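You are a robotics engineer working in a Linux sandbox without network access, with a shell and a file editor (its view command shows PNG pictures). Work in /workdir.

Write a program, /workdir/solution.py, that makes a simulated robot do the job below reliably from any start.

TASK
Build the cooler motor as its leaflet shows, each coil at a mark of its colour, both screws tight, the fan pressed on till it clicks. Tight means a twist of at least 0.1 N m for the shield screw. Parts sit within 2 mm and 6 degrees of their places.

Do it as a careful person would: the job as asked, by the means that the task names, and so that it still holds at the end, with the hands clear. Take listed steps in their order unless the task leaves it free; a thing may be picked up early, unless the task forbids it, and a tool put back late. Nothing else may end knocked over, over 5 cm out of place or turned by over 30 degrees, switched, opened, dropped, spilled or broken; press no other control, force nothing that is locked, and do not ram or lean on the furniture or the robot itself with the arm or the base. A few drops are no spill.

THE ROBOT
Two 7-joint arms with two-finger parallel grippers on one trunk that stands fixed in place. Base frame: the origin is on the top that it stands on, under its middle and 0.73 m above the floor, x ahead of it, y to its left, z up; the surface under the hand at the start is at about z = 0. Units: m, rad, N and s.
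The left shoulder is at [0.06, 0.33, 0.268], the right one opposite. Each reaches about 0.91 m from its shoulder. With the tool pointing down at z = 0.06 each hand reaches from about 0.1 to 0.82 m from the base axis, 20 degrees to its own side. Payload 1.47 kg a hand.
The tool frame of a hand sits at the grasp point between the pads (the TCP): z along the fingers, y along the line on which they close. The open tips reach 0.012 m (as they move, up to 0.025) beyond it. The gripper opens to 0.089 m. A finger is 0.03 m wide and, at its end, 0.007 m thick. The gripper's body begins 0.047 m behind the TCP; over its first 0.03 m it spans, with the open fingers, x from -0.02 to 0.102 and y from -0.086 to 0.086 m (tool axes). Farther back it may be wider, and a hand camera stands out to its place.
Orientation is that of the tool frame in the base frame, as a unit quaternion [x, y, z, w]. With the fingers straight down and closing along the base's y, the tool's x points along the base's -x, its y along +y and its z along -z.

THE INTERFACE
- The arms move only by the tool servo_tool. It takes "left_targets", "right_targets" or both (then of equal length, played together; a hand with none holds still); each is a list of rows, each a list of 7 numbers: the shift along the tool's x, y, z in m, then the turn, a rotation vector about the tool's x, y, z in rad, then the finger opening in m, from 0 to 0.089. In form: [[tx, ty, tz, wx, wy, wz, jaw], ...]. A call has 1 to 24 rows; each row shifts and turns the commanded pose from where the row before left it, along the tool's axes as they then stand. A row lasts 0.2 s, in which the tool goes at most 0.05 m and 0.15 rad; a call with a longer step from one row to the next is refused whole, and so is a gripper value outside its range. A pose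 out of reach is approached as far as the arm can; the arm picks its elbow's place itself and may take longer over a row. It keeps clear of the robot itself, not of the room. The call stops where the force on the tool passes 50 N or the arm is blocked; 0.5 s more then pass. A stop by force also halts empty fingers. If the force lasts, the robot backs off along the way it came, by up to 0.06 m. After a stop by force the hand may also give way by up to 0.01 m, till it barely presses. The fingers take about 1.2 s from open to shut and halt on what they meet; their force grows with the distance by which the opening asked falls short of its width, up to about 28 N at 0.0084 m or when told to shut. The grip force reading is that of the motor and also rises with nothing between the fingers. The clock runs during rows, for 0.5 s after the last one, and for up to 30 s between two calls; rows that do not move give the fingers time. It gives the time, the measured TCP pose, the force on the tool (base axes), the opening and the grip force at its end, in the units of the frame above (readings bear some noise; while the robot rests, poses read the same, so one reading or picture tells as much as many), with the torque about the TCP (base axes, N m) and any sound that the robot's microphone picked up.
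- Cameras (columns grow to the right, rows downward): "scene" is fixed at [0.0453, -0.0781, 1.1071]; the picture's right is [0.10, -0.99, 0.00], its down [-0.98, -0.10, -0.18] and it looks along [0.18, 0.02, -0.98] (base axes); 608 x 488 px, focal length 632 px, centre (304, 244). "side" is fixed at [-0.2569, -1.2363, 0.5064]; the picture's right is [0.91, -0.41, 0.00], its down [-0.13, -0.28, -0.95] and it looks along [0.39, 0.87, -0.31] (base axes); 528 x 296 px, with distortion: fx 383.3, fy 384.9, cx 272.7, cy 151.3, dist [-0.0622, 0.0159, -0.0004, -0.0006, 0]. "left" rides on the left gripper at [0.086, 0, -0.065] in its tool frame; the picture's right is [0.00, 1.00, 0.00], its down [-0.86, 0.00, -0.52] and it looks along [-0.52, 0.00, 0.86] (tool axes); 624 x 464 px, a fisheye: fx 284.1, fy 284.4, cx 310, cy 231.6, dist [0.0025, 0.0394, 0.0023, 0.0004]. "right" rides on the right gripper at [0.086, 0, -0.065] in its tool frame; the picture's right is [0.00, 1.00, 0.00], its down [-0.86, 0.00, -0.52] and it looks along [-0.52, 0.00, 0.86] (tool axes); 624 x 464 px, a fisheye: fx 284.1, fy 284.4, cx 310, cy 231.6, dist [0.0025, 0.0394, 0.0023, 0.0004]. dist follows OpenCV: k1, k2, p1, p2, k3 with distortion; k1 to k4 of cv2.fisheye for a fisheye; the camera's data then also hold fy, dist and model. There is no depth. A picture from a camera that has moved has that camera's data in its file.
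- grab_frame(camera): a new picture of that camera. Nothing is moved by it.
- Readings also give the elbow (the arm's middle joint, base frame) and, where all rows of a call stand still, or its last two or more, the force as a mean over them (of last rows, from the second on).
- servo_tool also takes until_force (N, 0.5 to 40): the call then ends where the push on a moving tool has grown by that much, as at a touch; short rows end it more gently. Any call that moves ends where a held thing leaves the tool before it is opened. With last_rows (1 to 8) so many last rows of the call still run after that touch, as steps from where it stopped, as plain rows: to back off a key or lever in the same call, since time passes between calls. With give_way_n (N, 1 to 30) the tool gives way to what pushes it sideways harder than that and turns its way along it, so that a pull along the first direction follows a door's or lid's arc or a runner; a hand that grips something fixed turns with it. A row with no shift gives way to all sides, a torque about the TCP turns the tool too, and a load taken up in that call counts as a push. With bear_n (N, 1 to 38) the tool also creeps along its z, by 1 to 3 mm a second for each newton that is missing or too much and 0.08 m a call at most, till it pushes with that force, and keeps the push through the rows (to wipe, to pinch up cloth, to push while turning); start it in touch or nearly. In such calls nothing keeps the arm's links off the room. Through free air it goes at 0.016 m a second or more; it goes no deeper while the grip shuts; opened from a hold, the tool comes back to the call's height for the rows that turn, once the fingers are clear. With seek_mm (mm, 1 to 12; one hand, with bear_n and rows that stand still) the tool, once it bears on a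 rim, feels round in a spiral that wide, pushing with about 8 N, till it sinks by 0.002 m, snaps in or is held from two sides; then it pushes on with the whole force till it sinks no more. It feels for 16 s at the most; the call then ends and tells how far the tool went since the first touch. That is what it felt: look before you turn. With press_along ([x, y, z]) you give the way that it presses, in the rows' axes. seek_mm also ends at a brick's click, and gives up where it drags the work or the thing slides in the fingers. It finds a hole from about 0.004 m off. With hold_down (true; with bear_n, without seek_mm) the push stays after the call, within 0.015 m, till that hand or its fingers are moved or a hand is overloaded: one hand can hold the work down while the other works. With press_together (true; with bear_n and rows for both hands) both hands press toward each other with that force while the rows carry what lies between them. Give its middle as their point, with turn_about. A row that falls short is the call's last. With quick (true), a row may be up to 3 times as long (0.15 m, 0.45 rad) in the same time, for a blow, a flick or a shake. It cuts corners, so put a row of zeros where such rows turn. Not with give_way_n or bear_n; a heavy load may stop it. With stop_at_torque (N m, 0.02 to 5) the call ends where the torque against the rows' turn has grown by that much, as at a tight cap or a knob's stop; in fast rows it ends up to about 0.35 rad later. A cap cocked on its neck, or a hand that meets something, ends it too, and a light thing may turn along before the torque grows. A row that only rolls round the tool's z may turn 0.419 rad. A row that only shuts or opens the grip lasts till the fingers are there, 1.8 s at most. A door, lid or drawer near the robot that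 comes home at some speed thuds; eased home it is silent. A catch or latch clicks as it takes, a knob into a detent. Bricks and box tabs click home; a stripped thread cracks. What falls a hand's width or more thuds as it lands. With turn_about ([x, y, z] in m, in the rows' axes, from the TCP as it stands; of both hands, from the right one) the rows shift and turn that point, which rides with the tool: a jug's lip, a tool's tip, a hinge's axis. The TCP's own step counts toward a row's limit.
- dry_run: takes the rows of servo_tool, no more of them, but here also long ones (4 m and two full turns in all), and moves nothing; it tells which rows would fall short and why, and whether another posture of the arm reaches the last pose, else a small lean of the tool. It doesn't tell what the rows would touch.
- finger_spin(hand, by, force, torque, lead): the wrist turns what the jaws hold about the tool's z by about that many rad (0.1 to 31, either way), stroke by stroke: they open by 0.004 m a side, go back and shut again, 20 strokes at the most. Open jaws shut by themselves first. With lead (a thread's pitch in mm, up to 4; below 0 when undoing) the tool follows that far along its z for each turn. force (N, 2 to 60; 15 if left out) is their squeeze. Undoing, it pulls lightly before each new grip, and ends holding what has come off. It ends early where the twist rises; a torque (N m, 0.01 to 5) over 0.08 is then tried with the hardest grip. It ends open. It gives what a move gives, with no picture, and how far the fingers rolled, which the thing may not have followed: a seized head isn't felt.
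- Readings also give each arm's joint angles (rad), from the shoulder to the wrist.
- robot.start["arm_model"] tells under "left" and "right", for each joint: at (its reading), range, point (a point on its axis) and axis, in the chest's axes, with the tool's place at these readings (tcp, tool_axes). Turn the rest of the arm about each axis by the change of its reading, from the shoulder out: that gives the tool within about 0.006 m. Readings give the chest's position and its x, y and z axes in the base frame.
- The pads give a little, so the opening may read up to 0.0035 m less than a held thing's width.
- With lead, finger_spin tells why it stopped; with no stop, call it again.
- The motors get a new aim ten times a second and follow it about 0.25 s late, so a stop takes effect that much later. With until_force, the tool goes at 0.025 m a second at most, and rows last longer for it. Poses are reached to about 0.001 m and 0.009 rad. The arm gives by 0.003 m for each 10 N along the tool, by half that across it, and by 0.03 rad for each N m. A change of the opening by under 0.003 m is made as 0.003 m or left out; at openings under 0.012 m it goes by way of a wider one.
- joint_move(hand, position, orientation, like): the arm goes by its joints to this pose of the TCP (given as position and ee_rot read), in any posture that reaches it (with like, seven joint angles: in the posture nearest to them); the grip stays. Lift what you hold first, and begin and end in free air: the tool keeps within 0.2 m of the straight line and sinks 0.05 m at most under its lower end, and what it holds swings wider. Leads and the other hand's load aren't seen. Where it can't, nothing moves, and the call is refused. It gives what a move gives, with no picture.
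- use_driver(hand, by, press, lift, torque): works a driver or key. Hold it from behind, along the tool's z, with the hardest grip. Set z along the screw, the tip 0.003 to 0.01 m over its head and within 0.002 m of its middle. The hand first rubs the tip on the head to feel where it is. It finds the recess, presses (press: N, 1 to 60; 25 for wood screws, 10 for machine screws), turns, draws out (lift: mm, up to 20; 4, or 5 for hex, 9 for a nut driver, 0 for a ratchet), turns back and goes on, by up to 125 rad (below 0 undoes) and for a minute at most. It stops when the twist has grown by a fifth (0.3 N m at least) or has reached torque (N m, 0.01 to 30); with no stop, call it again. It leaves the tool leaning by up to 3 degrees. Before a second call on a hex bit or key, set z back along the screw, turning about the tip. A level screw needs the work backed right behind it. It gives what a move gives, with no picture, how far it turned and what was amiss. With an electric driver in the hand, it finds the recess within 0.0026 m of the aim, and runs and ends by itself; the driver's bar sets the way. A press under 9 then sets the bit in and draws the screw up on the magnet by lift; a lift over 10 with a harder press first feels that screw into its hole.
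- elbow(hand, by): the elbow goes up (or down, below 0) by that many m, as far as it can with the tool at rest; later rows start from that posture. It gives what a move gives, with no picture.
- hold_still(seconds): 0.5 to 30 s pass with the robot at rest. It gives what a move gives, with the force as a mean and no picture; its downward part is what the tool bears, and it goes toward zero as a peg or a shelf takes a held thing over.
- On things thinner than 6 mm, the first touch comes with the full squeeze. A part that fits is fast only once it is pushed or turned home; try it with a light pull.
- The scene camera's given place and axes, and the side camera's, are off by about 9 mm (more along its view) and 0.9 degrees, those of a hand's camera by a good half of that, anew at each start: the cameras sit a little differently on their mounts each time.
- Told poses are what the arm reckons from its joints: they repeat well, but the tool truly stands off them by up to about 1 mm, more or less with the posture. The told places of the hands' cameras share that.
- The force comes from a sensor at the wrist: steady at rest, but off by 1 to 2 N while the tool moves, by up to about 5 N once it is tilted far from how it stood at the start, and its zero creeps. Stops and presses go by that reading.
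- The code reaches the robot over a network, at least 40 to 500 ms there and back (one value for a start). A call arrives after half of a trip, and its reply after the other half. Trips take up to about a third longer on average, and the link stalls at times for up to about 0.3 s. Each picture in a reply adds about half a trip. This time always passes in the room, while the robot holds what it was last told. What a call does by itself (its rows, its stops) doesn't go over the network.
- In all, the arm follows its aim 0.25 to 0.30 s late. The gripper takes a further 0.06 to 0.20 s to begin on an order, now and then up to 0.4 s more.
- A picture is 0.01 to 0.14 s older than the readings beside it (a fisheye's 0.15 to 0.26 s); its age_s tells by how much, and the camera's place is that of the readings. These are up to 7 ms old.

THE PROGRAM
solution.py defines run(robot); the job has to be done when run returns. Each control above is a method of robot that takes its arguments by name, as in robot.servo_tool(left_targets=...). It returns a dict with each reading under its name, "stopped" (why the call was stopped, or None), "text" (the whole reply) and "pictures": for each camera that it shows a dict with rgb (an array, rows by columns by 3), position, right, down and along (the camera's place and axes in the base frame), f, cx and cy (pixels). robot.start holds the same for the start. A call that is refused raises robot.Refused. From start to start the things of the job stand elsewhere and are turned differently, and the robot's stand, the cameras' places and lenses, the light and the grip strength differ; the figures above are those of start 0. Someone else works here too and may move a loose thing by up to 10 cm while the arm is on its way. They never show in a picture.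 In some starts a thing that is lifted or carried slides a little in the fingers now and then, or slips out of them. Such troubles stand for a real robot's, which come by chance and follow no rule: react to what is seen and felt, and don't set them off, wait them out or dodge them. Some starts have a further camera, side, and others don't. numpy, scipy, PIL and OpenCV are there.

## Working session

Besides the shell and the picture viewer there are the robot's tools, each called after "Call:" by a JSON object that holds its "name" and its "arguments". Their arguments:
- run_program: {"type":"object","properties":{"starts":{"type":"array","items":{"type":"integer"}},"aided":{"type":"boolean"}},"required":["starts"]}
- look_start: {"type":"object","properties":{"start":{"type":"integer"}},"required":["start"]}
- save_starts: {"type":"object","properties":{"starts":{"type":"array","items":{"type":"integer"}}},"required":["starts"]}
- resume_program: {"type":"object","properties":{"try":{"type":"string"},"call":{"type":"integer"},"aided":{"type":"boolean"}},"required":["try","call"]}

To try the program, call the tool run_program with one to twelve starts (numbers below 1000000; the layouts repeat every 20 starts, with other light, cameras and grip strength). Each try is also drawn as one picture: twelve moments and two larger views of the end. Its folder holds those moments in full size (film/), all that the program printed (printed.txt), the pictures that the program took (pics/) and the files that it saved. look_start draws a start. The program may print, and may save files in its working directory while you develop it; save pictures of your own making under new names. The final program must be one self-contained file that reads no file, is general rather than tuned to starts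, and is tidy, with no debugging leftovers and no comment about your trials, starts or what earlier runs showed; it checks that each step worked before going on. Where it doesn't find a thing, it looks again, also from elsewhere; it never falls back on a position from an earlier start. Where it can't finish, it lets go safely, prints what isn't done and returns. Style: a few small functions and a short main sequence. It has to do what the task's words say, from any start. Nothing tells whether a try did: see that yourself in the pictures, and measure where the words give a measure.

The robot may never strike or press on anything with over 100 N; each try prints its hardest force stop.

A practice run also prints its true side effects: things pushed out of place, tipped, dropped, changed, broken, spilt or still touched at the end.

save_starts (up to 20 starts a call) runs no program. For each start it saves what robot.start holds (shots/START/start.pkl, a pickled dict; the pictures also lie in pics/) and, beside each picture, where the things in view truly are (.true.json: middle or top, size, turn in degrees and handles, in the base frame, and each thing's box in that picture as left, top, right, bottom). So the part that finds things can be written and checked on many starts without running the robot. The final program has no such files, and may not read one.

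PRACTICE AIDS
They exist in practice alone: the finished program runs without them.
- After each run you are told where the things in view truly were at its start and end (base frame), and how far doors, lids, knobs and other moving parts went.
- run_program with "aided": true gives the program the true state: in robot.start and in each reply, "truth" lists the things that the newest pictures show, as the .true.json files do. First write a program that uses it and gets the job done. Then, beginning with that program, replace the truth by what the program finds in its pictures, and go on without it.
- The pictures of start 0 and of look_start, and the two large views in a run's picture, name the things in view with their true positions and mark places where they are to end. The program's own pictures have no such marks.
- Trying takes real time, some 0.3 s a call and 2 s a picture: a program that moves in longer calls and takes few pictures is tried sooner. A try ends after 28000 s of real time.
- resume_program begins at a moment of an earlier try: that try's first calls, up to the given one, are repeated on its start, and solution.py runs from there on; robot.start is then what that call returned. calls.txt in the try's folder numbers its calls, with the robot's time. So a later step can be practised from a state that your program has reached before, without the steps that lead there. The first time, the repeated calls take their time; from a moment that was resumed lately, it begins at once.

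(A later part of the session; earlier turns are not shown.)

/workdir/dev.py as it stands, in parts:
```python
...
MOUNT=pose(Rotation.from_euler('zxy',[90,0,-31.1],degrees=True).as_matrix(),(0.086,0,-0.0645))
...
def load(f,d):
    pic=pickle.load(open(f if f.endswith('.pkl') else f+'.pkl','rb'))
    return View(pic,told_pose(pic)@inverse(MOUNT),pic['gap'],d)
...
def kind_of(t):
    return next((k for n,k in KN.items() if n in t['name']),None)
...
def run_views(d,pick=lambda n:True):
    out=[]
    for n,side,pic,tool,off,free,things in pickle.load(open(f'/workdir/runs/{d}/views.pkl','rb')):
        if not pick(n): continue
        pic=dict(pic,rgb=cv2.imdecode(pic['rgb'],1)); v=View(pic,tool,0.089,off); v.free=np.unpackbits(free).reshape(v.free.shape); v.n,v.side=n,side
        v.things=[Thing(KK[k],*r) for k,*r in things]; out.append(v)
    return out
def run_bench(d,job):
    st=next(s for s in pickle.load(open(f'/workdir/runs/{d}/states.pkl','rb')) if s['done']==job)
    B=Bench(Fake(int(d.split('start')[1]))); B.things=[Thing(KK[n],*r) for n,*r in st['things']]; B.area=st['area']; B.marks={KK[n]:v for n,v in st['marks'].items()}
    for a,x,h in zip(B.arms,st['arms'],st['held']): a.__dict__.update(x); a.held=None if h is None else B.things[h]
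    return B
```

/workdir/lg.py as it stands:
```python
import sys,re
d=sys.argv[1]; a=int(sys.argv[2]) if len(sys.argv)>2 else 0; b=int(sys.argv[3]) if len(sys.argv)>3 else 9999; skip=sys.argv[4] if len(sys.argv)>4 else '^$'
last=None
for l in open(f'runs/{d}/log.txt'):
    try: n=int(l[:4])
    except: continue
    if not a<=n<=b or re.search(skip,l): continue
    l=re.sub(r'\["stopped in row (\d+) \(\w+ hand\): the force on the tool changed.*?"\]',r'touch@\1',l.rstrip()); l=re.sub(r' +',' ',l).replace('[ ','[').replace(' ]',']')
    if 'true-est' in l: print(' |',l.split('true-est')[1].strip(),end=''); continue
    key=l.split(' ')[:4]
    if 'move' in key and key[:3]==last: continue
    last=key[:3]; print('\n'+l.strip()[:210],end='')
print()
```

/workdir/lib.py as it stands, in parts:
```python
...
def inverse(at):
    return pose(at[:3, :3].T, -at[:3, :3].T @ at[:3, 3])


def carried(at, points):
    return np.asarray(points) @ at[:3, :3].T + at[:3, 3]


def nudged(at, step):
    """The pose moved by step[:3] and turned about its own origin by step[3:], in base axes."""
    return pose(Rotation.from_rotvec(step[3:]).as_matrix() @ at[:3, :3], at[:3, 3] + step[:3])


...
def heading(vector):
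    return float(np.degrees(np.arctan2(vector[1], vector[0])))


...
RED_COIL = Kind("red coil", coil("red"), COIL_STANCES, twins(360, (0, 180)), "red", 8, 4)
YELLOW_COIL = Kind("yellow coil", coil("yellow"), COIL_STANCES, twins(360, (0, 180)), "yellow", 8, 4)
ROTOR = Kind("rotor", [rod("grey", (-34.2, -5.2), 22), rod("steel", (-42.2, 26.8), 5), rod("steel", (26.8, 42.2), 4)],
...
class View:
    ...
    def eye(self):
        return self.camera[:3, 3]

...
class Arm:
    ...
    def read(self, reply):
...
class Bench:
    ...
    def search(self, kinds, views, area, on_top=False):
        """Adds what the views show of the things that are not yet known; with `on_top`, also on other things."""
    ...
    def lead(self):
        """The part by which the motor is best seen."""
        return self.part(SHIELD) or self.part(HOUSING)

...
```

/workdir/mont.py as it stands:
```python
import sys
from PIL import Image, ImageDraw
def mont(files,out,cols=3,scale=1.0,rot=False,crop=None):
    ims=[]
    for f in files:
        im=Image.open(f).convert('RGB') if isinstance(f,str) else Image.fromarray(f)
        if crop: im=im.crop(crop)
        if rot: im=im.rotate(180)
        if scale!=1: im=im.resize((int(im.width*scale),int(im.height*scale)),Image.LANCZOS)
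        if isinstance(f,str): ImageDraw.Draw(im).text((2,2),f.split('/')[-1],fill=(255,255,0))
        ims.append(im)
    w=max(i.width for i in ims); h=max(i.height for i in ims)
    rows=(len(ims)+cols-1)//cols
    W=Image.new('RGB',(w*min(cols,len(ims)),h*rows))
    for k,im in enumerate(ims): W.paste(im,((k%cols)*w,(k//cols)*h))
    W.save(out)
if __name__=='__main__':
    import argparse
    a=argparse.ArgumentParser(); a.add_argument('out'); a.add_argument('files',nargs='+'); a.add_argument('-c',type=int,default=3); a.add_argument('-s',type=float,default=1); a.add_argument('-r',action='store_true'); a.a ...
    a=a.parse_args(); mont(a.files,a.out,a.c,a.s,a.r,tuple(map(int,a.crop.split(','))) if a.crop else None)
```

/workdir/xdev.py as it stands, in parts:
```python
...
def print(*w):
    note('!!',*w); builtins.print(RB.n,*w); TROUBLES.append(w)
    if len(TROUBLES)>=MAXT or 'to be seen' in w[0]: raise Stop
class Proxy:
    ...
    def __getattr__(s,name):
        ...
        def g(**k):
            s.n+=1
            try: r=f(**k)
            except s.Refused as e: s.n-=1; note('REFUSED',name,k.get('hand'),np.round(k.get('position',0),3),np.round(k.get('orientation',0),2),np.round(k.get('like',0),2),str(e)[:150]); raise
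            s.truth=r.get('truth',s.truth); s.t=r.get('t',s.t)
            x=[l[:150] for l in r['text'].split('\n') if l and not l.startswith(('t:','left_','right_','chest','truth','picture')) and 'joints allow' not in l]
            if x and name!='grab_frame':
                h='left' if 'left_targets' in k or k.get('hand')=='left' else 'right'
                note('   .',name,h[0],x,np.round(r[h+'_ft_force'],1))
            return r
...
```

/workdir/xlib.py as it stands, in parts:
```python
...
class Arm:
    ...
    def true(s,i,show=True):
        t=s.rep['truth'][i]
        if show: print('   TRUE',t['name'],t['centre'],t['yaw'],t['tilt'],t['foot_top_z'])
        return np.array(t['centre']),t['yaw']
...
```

```bash
cd /workdir; python lg.py 028_start13 62 190 'gap|confirm|move' | cut -c1-170 | grep -v "^[0-9]* ===== [a-z ]*$"; echo ....;  python lg.py 028_start13 385 456 'gap|move' | cut -c1-170 | grep -v "^[0-9]* ===== [a-z ]*$"
```

```text
 | [0.3 -0.2 1.] yaw -90.0 -76 tilt 0 | [0.4 0. 1.1] yaw -90.0 -70 tilt 0
68 !! there is no room for the fingers at the washer; trying again | [1.1 -0.3 1.] yaw -90.0 -60 tilt 0 | [0.9 -0.2 1.2] yaw -90.0 -56 tilt 0
80 track housing [0.82 0.82] [-0.8 -0.7 0.1 -0. -0. -0.1] 0.0
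80 held washer [-0. 0.1 0. -0.7 0. 0.8] | [1. 0.9 0.9] yaw -19.0 14 tilt 0
83 track housing [0.77 0.77] [0.3 0.3 -0.6 -0. 0. 0.2] 0.0
83 held washer [-0. 0.4 -0.7 -0.1 0. 0.] | [0.6 1.8 0.6] yaw -19.0 15 tilt 0
86 . servo_tool r touch@19 [0.4 0.6 0.3]
86 left -1.4 [0. 0.4]
92 . servo_tool r ['stops so far: 1, the hardest at 50 N', 'stopped in row 10 (right hand): the force on the tool passed its limit at 50 N (the readings are from after th
92 proud 0.5
93 . servo_tool r ['stops so far: 1, the hardest at 50 N'] [0.4 0.3 -0.1]
93 ===== job 2 t 229.7 real 498 cpu 103
94 . servo_tool r ['stops so far: 1, the hardest at 50 N'] [0.3 0.5 -0.2]
95 . servo_tool r ['stops so far: 1, the hardest at 50 N'] [0.2 0.6 -0.2] | [0.3 0.1 1.1] yaw -90.0 -87 tilt 0
98 . servo_tool r ['stops so far: 1, the hardest at 50 N'] [0. 0.6 -0.2]
99 . servo_tool r ['stops so far: 1, the hardest at 50 N'] [0.6 0.1 -0.1] | [0.4 0.1 1.4] yaw -90.0 -91 tilt 0
101 . servo_tool r ['stops so far: 1, the hardest at 50 N'] [0.3 0.5 -0.1]
102 . servo_tool r ['stops so far: 1, the hardest at 50 N'] [0.1 -0.1 0.1]
103 . servo_tool r ['stops so far: 1, the hardest at 50 N'] [0.2 0.1 0.5]
104 . servo_tool r ['stops so far: 1, the hardest at 50 N'] [0.3 0.5 -0.6]
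106 track housing [0.83 0.83] [-0.4 -0.4 -0.2 -0. -0. 0.] 0.0
106 held bearing [-0. 0.1 -1. -0.2 0. 0.8] | [-0.2 0.9 0.9] yaw 16.0 14 tilt 0
107 . servo_tool r ['stops so far: 1, the hardest at 50 N'] [0.1 0.3 -0.2]
108 . servo_tool r ['stops so far: 1, the hardest at 50 N'] [0.4 0.4 0.1]
109 track housing [0.77 0.77] [0.4 0.1 -0.6 -0. 0. -0.1] 0.0
109 held bearing [-0.1 0.3 -0.1 -0.3 0. -0.] | [0.3 1.4 0.9] yaw 17.0 15 tilt 0
110 . servo_tool r ['stops so far: 1, the hardest at 50 N'] [0.4 0.2 0.]
111 . servo_tool r ['stops so far: 1, the hardest at 50 N'] [0.4 0.4 -0.3]
112 . servo_tool r ['stops so far: 1, the hardest at 50 N', "stopped in row 21 (right hand): the force on the tool changed by as much as was asked; the commanded pose now
112 left 4.0 [-0.6 0.3]
113 . servo_tool r ['stops so far: 2, the hardest at 50 N', 'stopped in row 2 (right hand): the force on the tool passed its limit at 50 N (the readings are from after th
113 seek stopped in row 2 (right hand): the force on the tool passed its limit at 50 N (the readings are from after the stop); the commanded pose is now the measured one 
114 . servo_tool r ['stops so far: 3, the hardest at 50 N', 'stopped in row 3 (right hand): the force on the tool passed its limit at 50 N (the readings are from after th
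114 left 0.8 [0.3 -0.2]
115 . servo_tool r ['stops so far: 4, the hardest at 50 N', 'stopped in row 1 (right hand): the force on the tool passed its limit at 50 N (the readings are from after th
116 . servo_tool r ['stops so far: 4, the hardest at 50 N'] [0.4 0.6 -0.1]
117 . servo_tool r ['stops so far: 4, the hardest at 50 N'] [0.4 0.5 0.]
118 . servo_tool r ['stops so far: 4, the hardest at 50 N'] [0.4 0.4 -0.3]
119 . servo_tool r ['stops so far: 4, the hardest at 50 N'] [0.2 0.4 0.1]
120 . servo_tool r ['stops so far: 4, the hardest at 50 N', "stopped in row 11 (right hand): the force on the tool changed by as much as was asked; the commanded pose now
120 proud -0.3
121 . servo_tool r ['stops so far: 4, the hardest at 50 N'] [0.2 0.3 -0.2]
121 ===== job 3 t 283.5 real 567 cpu 114
122 . servo_tool r ['stops so far: 4, the hardest at 50 N'] [0.4 0.4 -0.1]
123 . servo_tool l ['stops so far: 4, the hardest at 50 N'] [-0.2 -0.1 1.] | [-0.2 1.1 0.] yaw 0.0 0 tilt 0
127 . servo_tool l ['stops so far: 4, the hardest at 50 N'] [-0.7 -0.1 0.5]
128 . servo_tool l ['stops so far: 4, the hardest at 50 N'] [-0.5 0. 0.8] | [0.2 1.4 -0.1] yaw 0.0 -1 tilt 0
130 . servo_tool l ['stops so far: 4, the hardest at 50 N'] [-0.5 -0.1 0.6]
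131 . servo_tool l ['stops so far: 4, the hardest at 50 N'] [-0.5 0. 0.5]
132 . servo_tool l ['stops so far: 4, the hardest at 50 N'] [-0.7 0. 0.8]
133 . servo_tool l ['stops so far: 4, the hardest at 50 N'] [-0.4 -0.1 -0.6]
135 track housing [0.82 0.82] [0.6 1.5 0.1 -0. 0. -0.] 0.0
135 held red coil [-0.1 -0.2 0.6 0.5 -0. 0.8] | [-0.9 0.9 0.7] yaw 90.0 89 tilt 0
136 . servo_tool l ['stops so far: 4, the hardest at 50 N'] [-0.3 -0.1 -1.]
137 . servo_tool l ['stops so far: 4, the hardest at 50 N'] [-0.7 -0.1 0.]
138 track housing [0.81 0.81] [0.1 -0.4 0.2 0. 0. 0.] 0.0
138 held red coil [-0. 0.3 0.1 0.2 -0. -1.] | [-1.1 0.8 1.3] yaw 90.0 91 tilt 1
139 . servo_tool l ['stops so far: 4, the hardest at 50 N'] [-0.8 0. 0.]
140 . servo_tool l ['stops so far: 4, the hardest at 50 N'] [-0.3 -0.1 0.]
141 . servo_tool l ['stops so far: 4, the hardest at 50 N', "stopped in row 11 (left hand): the force on the tool changed by as much as was asked; the commanded pose now 
141 left 11.5 [0.5 0.1]
142 . servo_tool l ['the left tool went since the first touch: [-0.0061, 0.0065, -0.0002]', 'stops so far: 4, the hardest at 50 N'] [2.2 -0.3 1.1]
142 seek None [-5.4 6.8 -8.3]
143 . servo_tool l ['stops so far: 4, the hardest at 50 N', "stopped in row 3 (left hand): the force on the tool changed by as much as was asked; the commanded pose now l
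143 left -8.5 [-6.3 6.7]
144 . servo_tool l ['stops so far: 4, the hardest at 50 N'] [-0.7 -0.2 0.4]
145 . servo_tool l ['stops so far: 4, the hardest at 50 N'] [-0.6 0. 0.7]
146 . servo_tool l ['stops so far: 4, the hardest at 50 N'] [0. -0.4 0.6]
147 . servo_tool l ['stops so far: 4, the hardest at 50 N'] [0. -0.1 0.5]
148 . servo_tool l ['stops so far: 4, the hardest at 50 N'] [-0.3 -0.1 0.7]
149 . servo_tool l ['stops so far: 4, the hardest at 50 N', "stopped in row 11 (left hand): the force on the tool changed by as much as was asked; the commanded pose now 
149 proud 0.8
150 . servo_tool l ['stops so far: 4, the hardest at 50 N'] [-0.8 -0.2 0.3]
150 ===== job 4 t 351.9 real 665 cpu 122
151 . servo_tool l ['stops so far: 4, the hardest at 50 N'] [-0.4 -0.1 0.6]
152 . servo_tool r ['stops so far: 4, the hardest at 50 N'] [0.7 0.3 0.] | [-0. 1.1 0.] yaw -2.0 -2 tilt 0
156 . servo_tool r ['stops so far: 4, the hardest at 50 N'] [0.7 0.4 -0.2]
157 . servo_tool r ['stops so far: 4, the hardest at 50 N'] [0.5 0.2 -0.2] | [-0.3 0.5 0.4] yaw -2.0 -3 tilt 0
159 . servo_tool r ['stops so far: 4, the hardest at 50 N'] [0.3 0.2 -0.2]
160 . servo_tool r ['stops so far: 4, the hardest at 50 N'] [0.3 0.4 -0.1]
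161 . servo_tool r ['stops so far: 4, the hardest at 50 N'] [0.2 0.3 -0.1]
162 . servo_tool r ['stops so far: 4, the hardest at 50 N'] [0.4 0.3 -1.2]
164 track housing [0.41 0.61] [-0.1 -1. -0.1 -0. -0. 0.6] 5.1
164 !! the motor is not where it was; trying again
166 track housing [0.8 0.8] [0.2 -0.4 -0. -0. -0. -0.1] 0.0
166 held red coil [-0. 0.6 -0. 0.3 -0. -0.9] | [-0.8 2.2 0.6] yaw 6.0 7 tilt 0
167 . servo_tool r ['stops so far: 4, the hardest at 50 N'] [0.3 0.2 -1.1]
168 . servo_tool r ['stops so far: 4, the hardest at 50 N'] [0.5 0.1 -0.9]
169 track housing [0.77 0.77] [-0.2 0.3 -0.3 -0. 0. 0.1] 0.0
169 held red coil [-0. 0. 0.6 0.1 -0. -0.1] | [-0.6 1.7 1.4] yaw 5.0 6 tilt 1
170 . servo_tool r ['stops so far: 4, the hardest at 50 N'] [0.5 0.2 -0.9]
171 . servo_tool r ['stops so far: 4, the hardest at 50 N'] [0.3 0.1 -0.8]
172 . servo_tool r ['stops so far: 4, the hardest at 50 N', "stopped in row 14 (right hand): the force on the tool changed by as much as was asked; the commanded pose now
172 left 12.8 [0.3 0.2]
173 . servo_tool r ['the right tool went since the first touch: [-0.0015, 0.0007, -0.0211]', 'stops so far: 4, the hardest at 50 N', 'stopped in row 8 (right hand): it sa
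173 seek stopped in row 8 (right hand): it sank and bears again, or is held from two sides; the commanded pose is now the measured one [-1.1 1. -8.6]
174 . servo_tool r ['stops so far: 4, the hardest at 50 N', "stopped in row 3 (right hand): the force on the tool changed by as much as was asked; the commanded pose now 
174 left -7.5 [-1.3 0.7]
175 . servo_tool r ['stops so far: 4, the hardest at 50 N'] [0.3 0. -0.1]
176 . servo_tool r ['stops so far: 4, the hardest at 50 N'] [0.4 0.7 -0.1]
177 . servo_tool r ['stops so far: 4, the hardest at 50 N'] [0.5 0.3 -0.2]
178 . servo_tool r ['stops so far: 4, the hardest at 50 N'] [0.5 0.1 -0.1]
179 . servo_tool r ['stops so far: 4, the hardest at 50 N'] [0.3 0.3 0.]
180 . servo_tool r ['stops so far: 4, the hardest at 50 N', "stopped in row 10 (right hand): the force on the tool changed by as much as was asked; the commanded pose now
180 proud 0.3
181 . servo_tool r ['stops so far: 4, the hardest at 50 N'] [0.7 0.4 0.1]
181 ===== job 5 t 412.3 real 753 cpu 134
182 . servo_tool r ['stops so far: 4, the hardest at 50 N'] [0.6 0.5 -0.3]
183 . servo_tool r ['stops so far: 4, the hardest at 50 N'] [0.7 0.3 0.] | [-0.7 2. 0.1] yaw 124.0 124 tilt 0
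186 . servo_tool r ['stops so far: 4, the hardest at 50 N'] [0.9 0.5 -0.4]
187 . servo_tool r ['stops so far: 4, the hardest at 50 N'] [0.7 0.3 -0.3] | [-0.6 1.9 0.1] yaw 124.0 125 tilt 0
189 . servo_tool r ['stops so far: 4, the hardest at 50 N'] [1. 0.3 -0.1]
190 . servo_tool r ['stops so far: 4, the hardest at 50 N'] [0.7 0.3 0.]
....

385 . servo_tool r ['stops so far: 4, the hardest at 50 N'] [0. 0.7 -0.3]
385 ===== job 11 t 791.9 real 1280 cpu 183
386 . servo_tool r ['stops so far: 4, the hardest at 50 N'] [0. 0.4 -0.4]
387 . servo_tool r ['stops so far: 4, the hardest at 50 N'] [-0.2 0.4 -0.3]
389 confirm rotor 0.79 [-3. -0.7 0.2 -0. 0. -5.] | [2.8 1.5 -0.1] yaw 118.0 -71 tilt 0
390 . servo_tool r ['stops so far: 4, the hardest at 50 N'] [0.2 0.8 -0.3]
391 . servo_tool r ['stops so far: 4, the hardest at 50 N'] [0.2 0.7 -0.2]
392 confirm rotor 0.81 [2.5 1.2 -0.3 0. -0. 3.8] | [0.2 0.3 0.2] yaw 118.0 -67 tilt 0
393 . servo_tool r ['stops so far: 4, the hardest at 50 N'] [0.2 0.7 -0.3]
394 . servo_tool r ['stops so far: 4, the hardest at 50 N'] [0.4 0.6 -0.1]
395 . servo_tool r ['stops so far: 4, the hardest at 50 N'] [0.5 0.5 -0.1]
396 . servo_tool r ['stops so far: 4, the hardest at 50 N'] [0.5 0.5 -3.2]
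398 track housing [0.49 0.49] [0.3 -1.2 0.1 -0. -0. -0.2] 0.0
398 held rotor [0.1 0.9 -1.6 0.7 -4.4 -0.3] | [-1.4 1.2 -2.2] yaw -164.0 8 tilt 1
399 . servo_tool r ['stops so far: 4, the hardest at 50 N'] [-0.2 0.4 -3.1]
400 . servo_tool r ['stops so far: 4, the hardest at 50 N'] [0.1 0.4 -2.8]
401 track housing [0.64 0.64] [0.4 0.5 -0.2 -0. 0. 0.1] 0.0
401 held rotor [-0.7 0.1 1.2 0.2 1.4 0.1] | [-0.3 1.5 -0.9] yaw -164.0 8 tilt 5
402 . servo_tool r ['stops so far: 4, the hardest at 50 N'] [0.2 0.6 -3.]
403 . servo_tool r ['stops so far: 4, the hardest at 50 N'] [0.1 0.7 -3.]
404 . servo_tool r ['stops so far: 4, the hardest at 50 N', "stopped in row 13 (right hand): the force on the tool changed by as much as was asked; the commanded pose now
404 left 25.0 [0.8 -0.1]
405 . servo_tool r ['the right tool went since the first touch: [-0.0025, 0.0008, -0.0241]', 'stops so far: 4, the hardest at 50 N', 'stopped in row 8 (right hand): it sa
405 seek stopped in row 8 (right hand): it sank and bears again, or is held from two sides; the commanded pose is now the measured one [-1.5 0.8 0.9]
406 . servo_tool r ['stops so far: 4, the hardest at 50 N', "stopped in row 2 (right hand): the force on the tool changed by as much as was asked; the commanded pose now 
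406 left 0.9 [-1.3 0.8]
407 . servo_tool r ['stops so far: 4, the hardest at 50 N'] [0.1 0.4 0.]
408 . servo_tool r ['stops so far: 4, the hardest at 50 N'] [0.1 0.5 0.1]
409 . servo_tool r ['stops so far: 4, the hardest at 50 N'] [0. 0.7 0.]
410 . servo_tool r ['stops so far: 4, the hardest at 50 N'] [-0.1 0.7 -0.1]
411 . servo_tool r ['stops so far: 4, the hardest at 50 N'] [0.1 0.4 0.4]
412 . servo_tool r ['stops so far: 4, the hardest at 50 N', "stopped in row 11 (right hand): the force on the tool changed by as much as was asked; the commanded pose now
412 proud 0.0
413 . servo_tool r ['stops so far: 4, the hardest at 50 N'] [0.3 0.5 -0.1]
413 ===== job 12 t 847.3 real 1376 cpu 190
414 . servo_tool r ['stops so far: 4, the hardest at 50 N'] [0.4 0.2 -0.1]
415 . servo_tool r ['stops so far: 4, the hardest at 50 N'] [0.3 0.3 0.]
417 confirm spacer 0.64 [-0.1 -0.4 -0. 0. 0. -7.3] | [0.7 1.5 0.5] yaw -95.0 47 tilt 0
418 . servo_tool r ['stops so far: 4, the hardest at 50 N'] [0.1 0.6 0.1]
419 . servo_tool r ['stops so far: 4, the hardest at 50 N'] [-0.3 0.4 0.2]
420 confirm spacer 0.54 [0.4 0.2 -0.7 0. 0. 3.4] | [0.3 1.2 1.2] yaw -95.0 51 tilt 0
421 . servo_tool r ['stops so far: 4, the hardest at 50 N'] [-0.4 0.6 -0.1]
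422 . servo_tool r ['stops so far: 4, the hardest at 50 N'] [-0.4 0.5 -0.1]
423 . servo_tool r ['stops so far: 4, the hardest at 50 N'] [-0.5 0.3 0.3]
424 . servo_tool r ['stops so far: 4, the hardest at 50 N'] [0.1 0.4 -0.2]
426 track housing [0.53 0.53] [-0.1 -0.5 0.4 -0. 0. -0.1] 0.0
426 held spacer [0. 0.5 0.3 -0. 0. 0.3] | [0.5 1.3 0.7] yaw -123.0 22 tilt 0
427 . servo_tool r ['stops so far: 4, the hardest at 50 N'] [0.1 0.6 -0.2]
428 . servo_tool r ['stops so far: 4, the hardest at 50 N'] [0.2 0.5 0.]
429 track housing [0.69 0.69] [0.3 0.3 0.5 -0. 0. 0.1] 0.0
429 held spacer [-0. 0.1 0.5 0. 0. -0.] | [1.2 1.9 1.2] yaw -123.0 22 tilt 0
430 . servo_tool r ['stops so far: 4, the hardest at 50 N'] [0.2 0.5 0.1]
431 . servo_tool r ['stops so far: 4, the hardest at 50 N'] [0. 0.4 0.]
432 . servo_tool r ['stops so far: 4, the hardest at 50 N'] [-0.5 0.7 -0.1]
433 . servo_tool r ['stops so far: 4, the hardest at 50 N', "stopped in row 3 (right hand): the force on the tool changed by as much as was asked; the commanded pose now 
433 left -1.6 [0. 0.1]
434 . servo_tool r ['stops so far: 4, the hardest at 50 N'] [-0.1 0.7 0.]
435 . servo_tool r ['stops so far: 4, the hardest at 50 N'] [-0.1 0.4 -0.2]
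436 . servo_tool r ['stops so far: 4, the hardest at 50 N'] [-0.1 0.5 -0.2]
437 . servo_tool r ['stops so far: 4, the hardest at 50 N'] [0. 0.4 -0.2]
438 . servo_tool r ['stops so far: 4, the hardest at 50 N'] [0. 0.4 -0.2]
439 . servo_tool r ['stops so far: 4, the hardest at 50 N', "stopped in row 10 (right hand): the force on the tool changed by as much as was asked; the commanded pose now
439 proud 1.5
440 . servo_tool r ['stops so far: 4, the hardest at 50 N', "stopped in row 4 (right hand): the force on the tool changed by as much as was asked; the commanded pose now 
440 proud 1.5
441 . servo_tool r ['stops so far: 4, the hardest at 50 N'] [0. 0.7 0.2]
441 !! the spacer stands 1.5 mm off its seat; trying again
442 . servo_tool r ['stops so far: 4, the hardest at 50 N'] [0.3 0.4 0.]
443 . servo_tool r ['stops so far: 4, the hardest at 50 N'] [0.2 0.4 0.] | [0.3 1.3 -1.] yaw -124.0 -7 tilt 0
445 !! the spacer is not where it was; trying again
446 . servo_tool r ['stops so far: 4, the hardest at 50 N'] [0.3 0.6 -0.4]
454 spacer 9 [(0.395, -0.321, 0.39), (0.384, -0.242, -0.02), (0.242, -0.436, 0.12), (0.329, -0.334, 0.05), (0.306, -0.294, -0.01)]
454 !! neither hand gets at the spacer; trying again
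```

```bash
cd /workdir; python - <<'E'
p='xdev.py'; s=open(p).read()
s=s.replace("'chest','truth','picture'))","'chest','truth','picture','stops so far'))")
open(p,'w').write(s)
p='lg.py'; s=open(p).read()
s=s.replace("    if not a<=n<=b","    l=re.sub(r\"'stops so far[^']*'(, )?\",'',l)\n    if re.search(r'\\. \\w+ \\w \\[\\] ',l) or re.search('===== [a-z ]*$',l): continue\n    if not a<=n<=b")
s=s.replace("    key=l.split","    l=l.replace('the commanded pose is now the measured one','').replace('(the readings are from after the stop)','').replace('np.float64','').replace(' hand): the force on the tool passed its limit at',')').replace('stopped in row','row').replace('it sank and bears again, or is held from two sides','sank')\n    key=l.split")
s=s.replace("[:210]","[:170]")
open(p,'w').write(s)
E
for s in 2 7 10 13; do echo "start $s: $(python lg.py 028_start$s 0 460 | grep -E '^[0-9]+ (left|seek|proud|===== job)' | sed -E 's/^[0-9]+ //; s/===== job ([0-9]+).*/\n J\1/; s/seek.*\[/seek[/' | tr '\n' ' ' | sed 's/  J/\n J/g')"; done | cut -c1-150 | head -50
```

```text
start 2: 
 J0 
 J1 left -1.4 [0.1 -0.5] proud 0.5 
 J2 left -1.6 [-0. 0.2] proud -0.2 
 J3 left -3.0 [-0.3 0.] proud -0.8 
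 J4 left 4.2 [0.3 -0.5] seek[-0.6 -2.6 -5.9] left -3.7 [-0.6 -2.5] proud 0.5 
 J5 left -3.1 [0.2 0.4] proud 0.3 
 J6 
start 7: 
 J0 
 J1 left -3.3 [-0.1 -0.1] proud 0.3 
 J2 left 0.6 [-0.7 -0.4] proud -0.3 
 J3 left -3.6 [0.3 -0.] proud 0.2 
 J4 left -3.7 [0. -0.2] proud 0.1 
 J5 left -3.1 [0.5 0.] proud 0.3 
 J6 
start 10: 
 J0 
 J1 left -0.9 [0.7 -0.6] proud -0.1 
 J2 left -0.5 [0.3 -0.1] proud -0.4 
 J3 left -4.2 [0.1 -0.5] proud -0.0 
 J4 left -3.7 [-0.4 -0.5] proud -0.3 
 J5 left -3.5 [0.3 -0.1] proud -0.3 
 J6 
start 13: 
 J0 
 J1 left -1.4 [0. 0.4] proud 0.5 
 J2 left 4.0 [-0.6 0.3] seek[0.4 -0.2 1.1] left 0.8 [0.3 -0.2] proud -0.3 
 J3 left 11.5 [0.5 0.1] seek[-5.4 6.8 -8.3] left -8.5 [-6.3 6.7] proud 0.8 
 J4 left 12.8 [0.3 0.2] seek[-1.1 1. -8.6] left -7.5 [-1.3 0.7] proud 0.3 
 J5 left 12.5 [-0.7 0.2] seek[-1.8 -1.9 -9.3] left -9.4 [-1.9 -1.7] proud 0.6 
 J6 left -3.8 [0.7 0.2] proud 0.3 
 J7 left 14.6 [-0.4 0.6] seek[-0.8 1.6 -1.2] left -1.1 [-0.8 1.7] proud 0.2 
 J8 left 13.2 [0.1 0.1] seek[-1.1 -0.4 -4.9] left -3.2 [-1.3 -0.3] proud 0.2 
 J9 left 15.7 [0.4 -0.1] seek[0.1 1.4 0.6] left 0.7 [0.2 1.2] proud 0.8 
 J10 left 13.1 [-0.3 -0.] seek[-0.7 0.3 -1.4] left -1.4 [-0.6 0.3] proud 0.3 
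 J11 left 25.0 [0.8 -0.1] seek[-1.5 0.8 0.9] left 0.9 [-1.3 0.8] proud 0.0 
 J12 left -1.6 [0. 0.1] proud 1.5 proud 1.5 
```

```bash
cd /workdir; python lg.py 028_start13 150 385 'gap|confirm|move|proud|servo' | grep -E "job|held|left|track" | sed 's/===== //; s/ t [0-9.]* real.*//; s/ tilt / t/; s/red coil//; s/yellow coil//; s/track housing//' | awk '/job/{j=$3} /held/{h=$0} /^[0-9]+ \[/{t=$0} /left/&&!seen[j]++{print j,h,"||",t}' | cut -c1-200; python - <<'E'
from dev import *
for j in (3,4,5,6,7,8,9,10,11,12):
    B=run_bench('028_start13',j); print(j,(B.lead.place*1e3).round(1),round(heading(B.lead.at[:3,0]),1),end=' | ')
print([a.offset for a in B.arms])
vs=run_views('028_start13',lambda n:150<n<385); print([(v.n,v.side[0]) for v in vs])
E
```

```text
4 169 held  [-0. 0. 0.6 0.1 -0. -0.1] | [-0.6 1.7 1.4] yaw 5.0 6 t1 || 
5 214 held  [0. -0. 0.2 -0.4 0. 0.7] | [-0.4 1.9 1.8] yaw -174.0 -175 t1 || 
6 261 held  [-0.1 0.2 0.2 0.6 -0. 0.5] | [-1. 0.8 -1.8] yaw -84.0 -83 t1 || 
7 287 held  [-0. 0. 0.9 -0.1 0. 0.] | [1. 0.1 2.2] yaw 54.0 53 t0 || 
8 315 held  [0. 0.1 0.8 -0.3 0. 0.1] | [-0.2 2.2 0.9] yaw -37.0 -37 t1 || 
9 344 held  [-0. 0.2 0.1 -0. -0. -0.7] | [-0.4 1. -0.7] yaw 144.0 143 t0 || 
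10 373 held  [0. 0.3 0.8 -0. 0. -0.9] | [0.8 0.9 1.6] yaw -125.0 -126 t1 || 
3 [ 354.9 -291.9   21. ] -0.2 | 4 [ 355.6 -290.8   21. ] -0.2 | 5 [ 353.9 -286.1   21. ] 6.1 | 6 [ 354.  -286.4   21. ] 6.1 | 7 [ 352.3 -287.2   21. ] 7.8 | 8 [ 351.5 -287.6   21. ] 7.7 | 9 [ 353.1 -287.2   21. ] 7.7 | 10 [ 352.9 -286.8   21. ] 7.8 | 11 [ 351.8 -286.5   21. ] 7.9 | 12 [ 352.5 -287.2   21. ] 7.8 | [array([ 0.0003,  0.0018, -0.0013,  0.0033, -0.0016,  0.0025]), array([ 0.0054, -0.0024,  0.0032,  0.0082, -0.0015, -0.0013])]
[(155, 'r'), (158, 'r'), (164, 'r'), (166, 'r'), (169, 'r'), (185, 'r'), (188, 'r'), (194, 'r'), (202, 'r'), (205, 'r'), (211, 'r'), (214, 'r'), (231, 'l'), (234, 'l'), (240, 'l'), (249, 'r'), (252, 'r'), (258, 'r'), (261, 'r'), (275, 'r'), (278, 'r'), (284, 'r'), (287, 'r'), (303, 'r'), (306, 'r'), (312, 'r'), (315, 'r'), (332, 'l'), (335, 'l'), (341, 'l'), (344, 'l'), (361, 'r'), (364, 'r'), (370, 'r'), (373, 'r')]
```

```bash
cd /workdir
python - <<'E'
from dev import *
import re
P=carried(inverse(MOUNT),np.array([0,0,.05]))
for s in (2,5,10,13,16,18):
    for side in ('left','right'):
        o=[]
        for r in ('027','028'):
            l=next(l for l in open(f'runs/{r}_start{s}/log.txt') if 'calibrated '+side in l)
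            v=np.array(re.search(r'\[(.*?)\]',l).group(1).split(),float)[:6]
            o.append(carried(MOUNT@nudged(np.eye(4),v),P)*1e3-(0,0,50))
        print(s,side[0],o[0].round(1),(o[1]-o[0]).round(1),end=' | ')
    print()
seen=set()
for n in range(20):
  for f in glob.glob(f'/workdir/shots/{n}/pics/*.true.json'):
    t=json.load(open(f)); t=t if isinstance(t,list) else t['things']
    for x in t:
        if x['name'] not in seen and kind_of(x): seen.add(x['name']); print(x['name'],x['size'],x['centre'][2])
E
```

```text
2 l [-2.7 -0.4  7.3] [-0.3  0.2 -0.7] | 2 r [ 3.2 -3.1 -3.2] [-0.1  0.4  0.1] | 
5 l [-5.   0.   1.8] [-0.2 -0.5  0.7] | 5 r [-3.4 -0.9  0.5] [-0.5  0.4  0.1] | 
10 l [ 3.1 -2.4 -4.1] [-0.2 -0.1 -0.1] | 10 r [-2.4 -1.6  2.2] [-0.4  0.2 -0.4] | 
13 l [-0.1 -0.6 -1. ] [-0.3  0.6 -0.8] | 13 r [1.7 4.5 4.5] [-0.3  0.7  0.2] | 
16 l [ 2.3  1.2 -0.5] [0.2 0.2 0. ] | 16 r [ 1.3 -1.4 -5.5] [0.6 0.5 0.4] | 
18 l [  5.1   2.7 -10.4] [-0.3  0.3  0.4] | 18 r [-5.7 -1.3  7.8] [ 0.1 -0.3 -0.3] | 
blued spring washer [0.026, 0.026, 0.002] 0.015
sealed motor bearing [0.026, 0.026, 0.008] 0.018
red pole coil [0.027, 0.027, 0.04] 0.02
yellow pole coil [0.027, 0.027, 0.04] 0.02
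cage rotor [0.044, 0.044, 0.084] 0.042
brass rotor spacer [0.016, 0.016, 0.009] 0.005
upper motor shield [0.148, 0.112, 0.026] 0.013
black water slinger [0.026, 0.026, 0.006] 0.003
shield screw [0.011, 0.011, 0.024] 0.004
```

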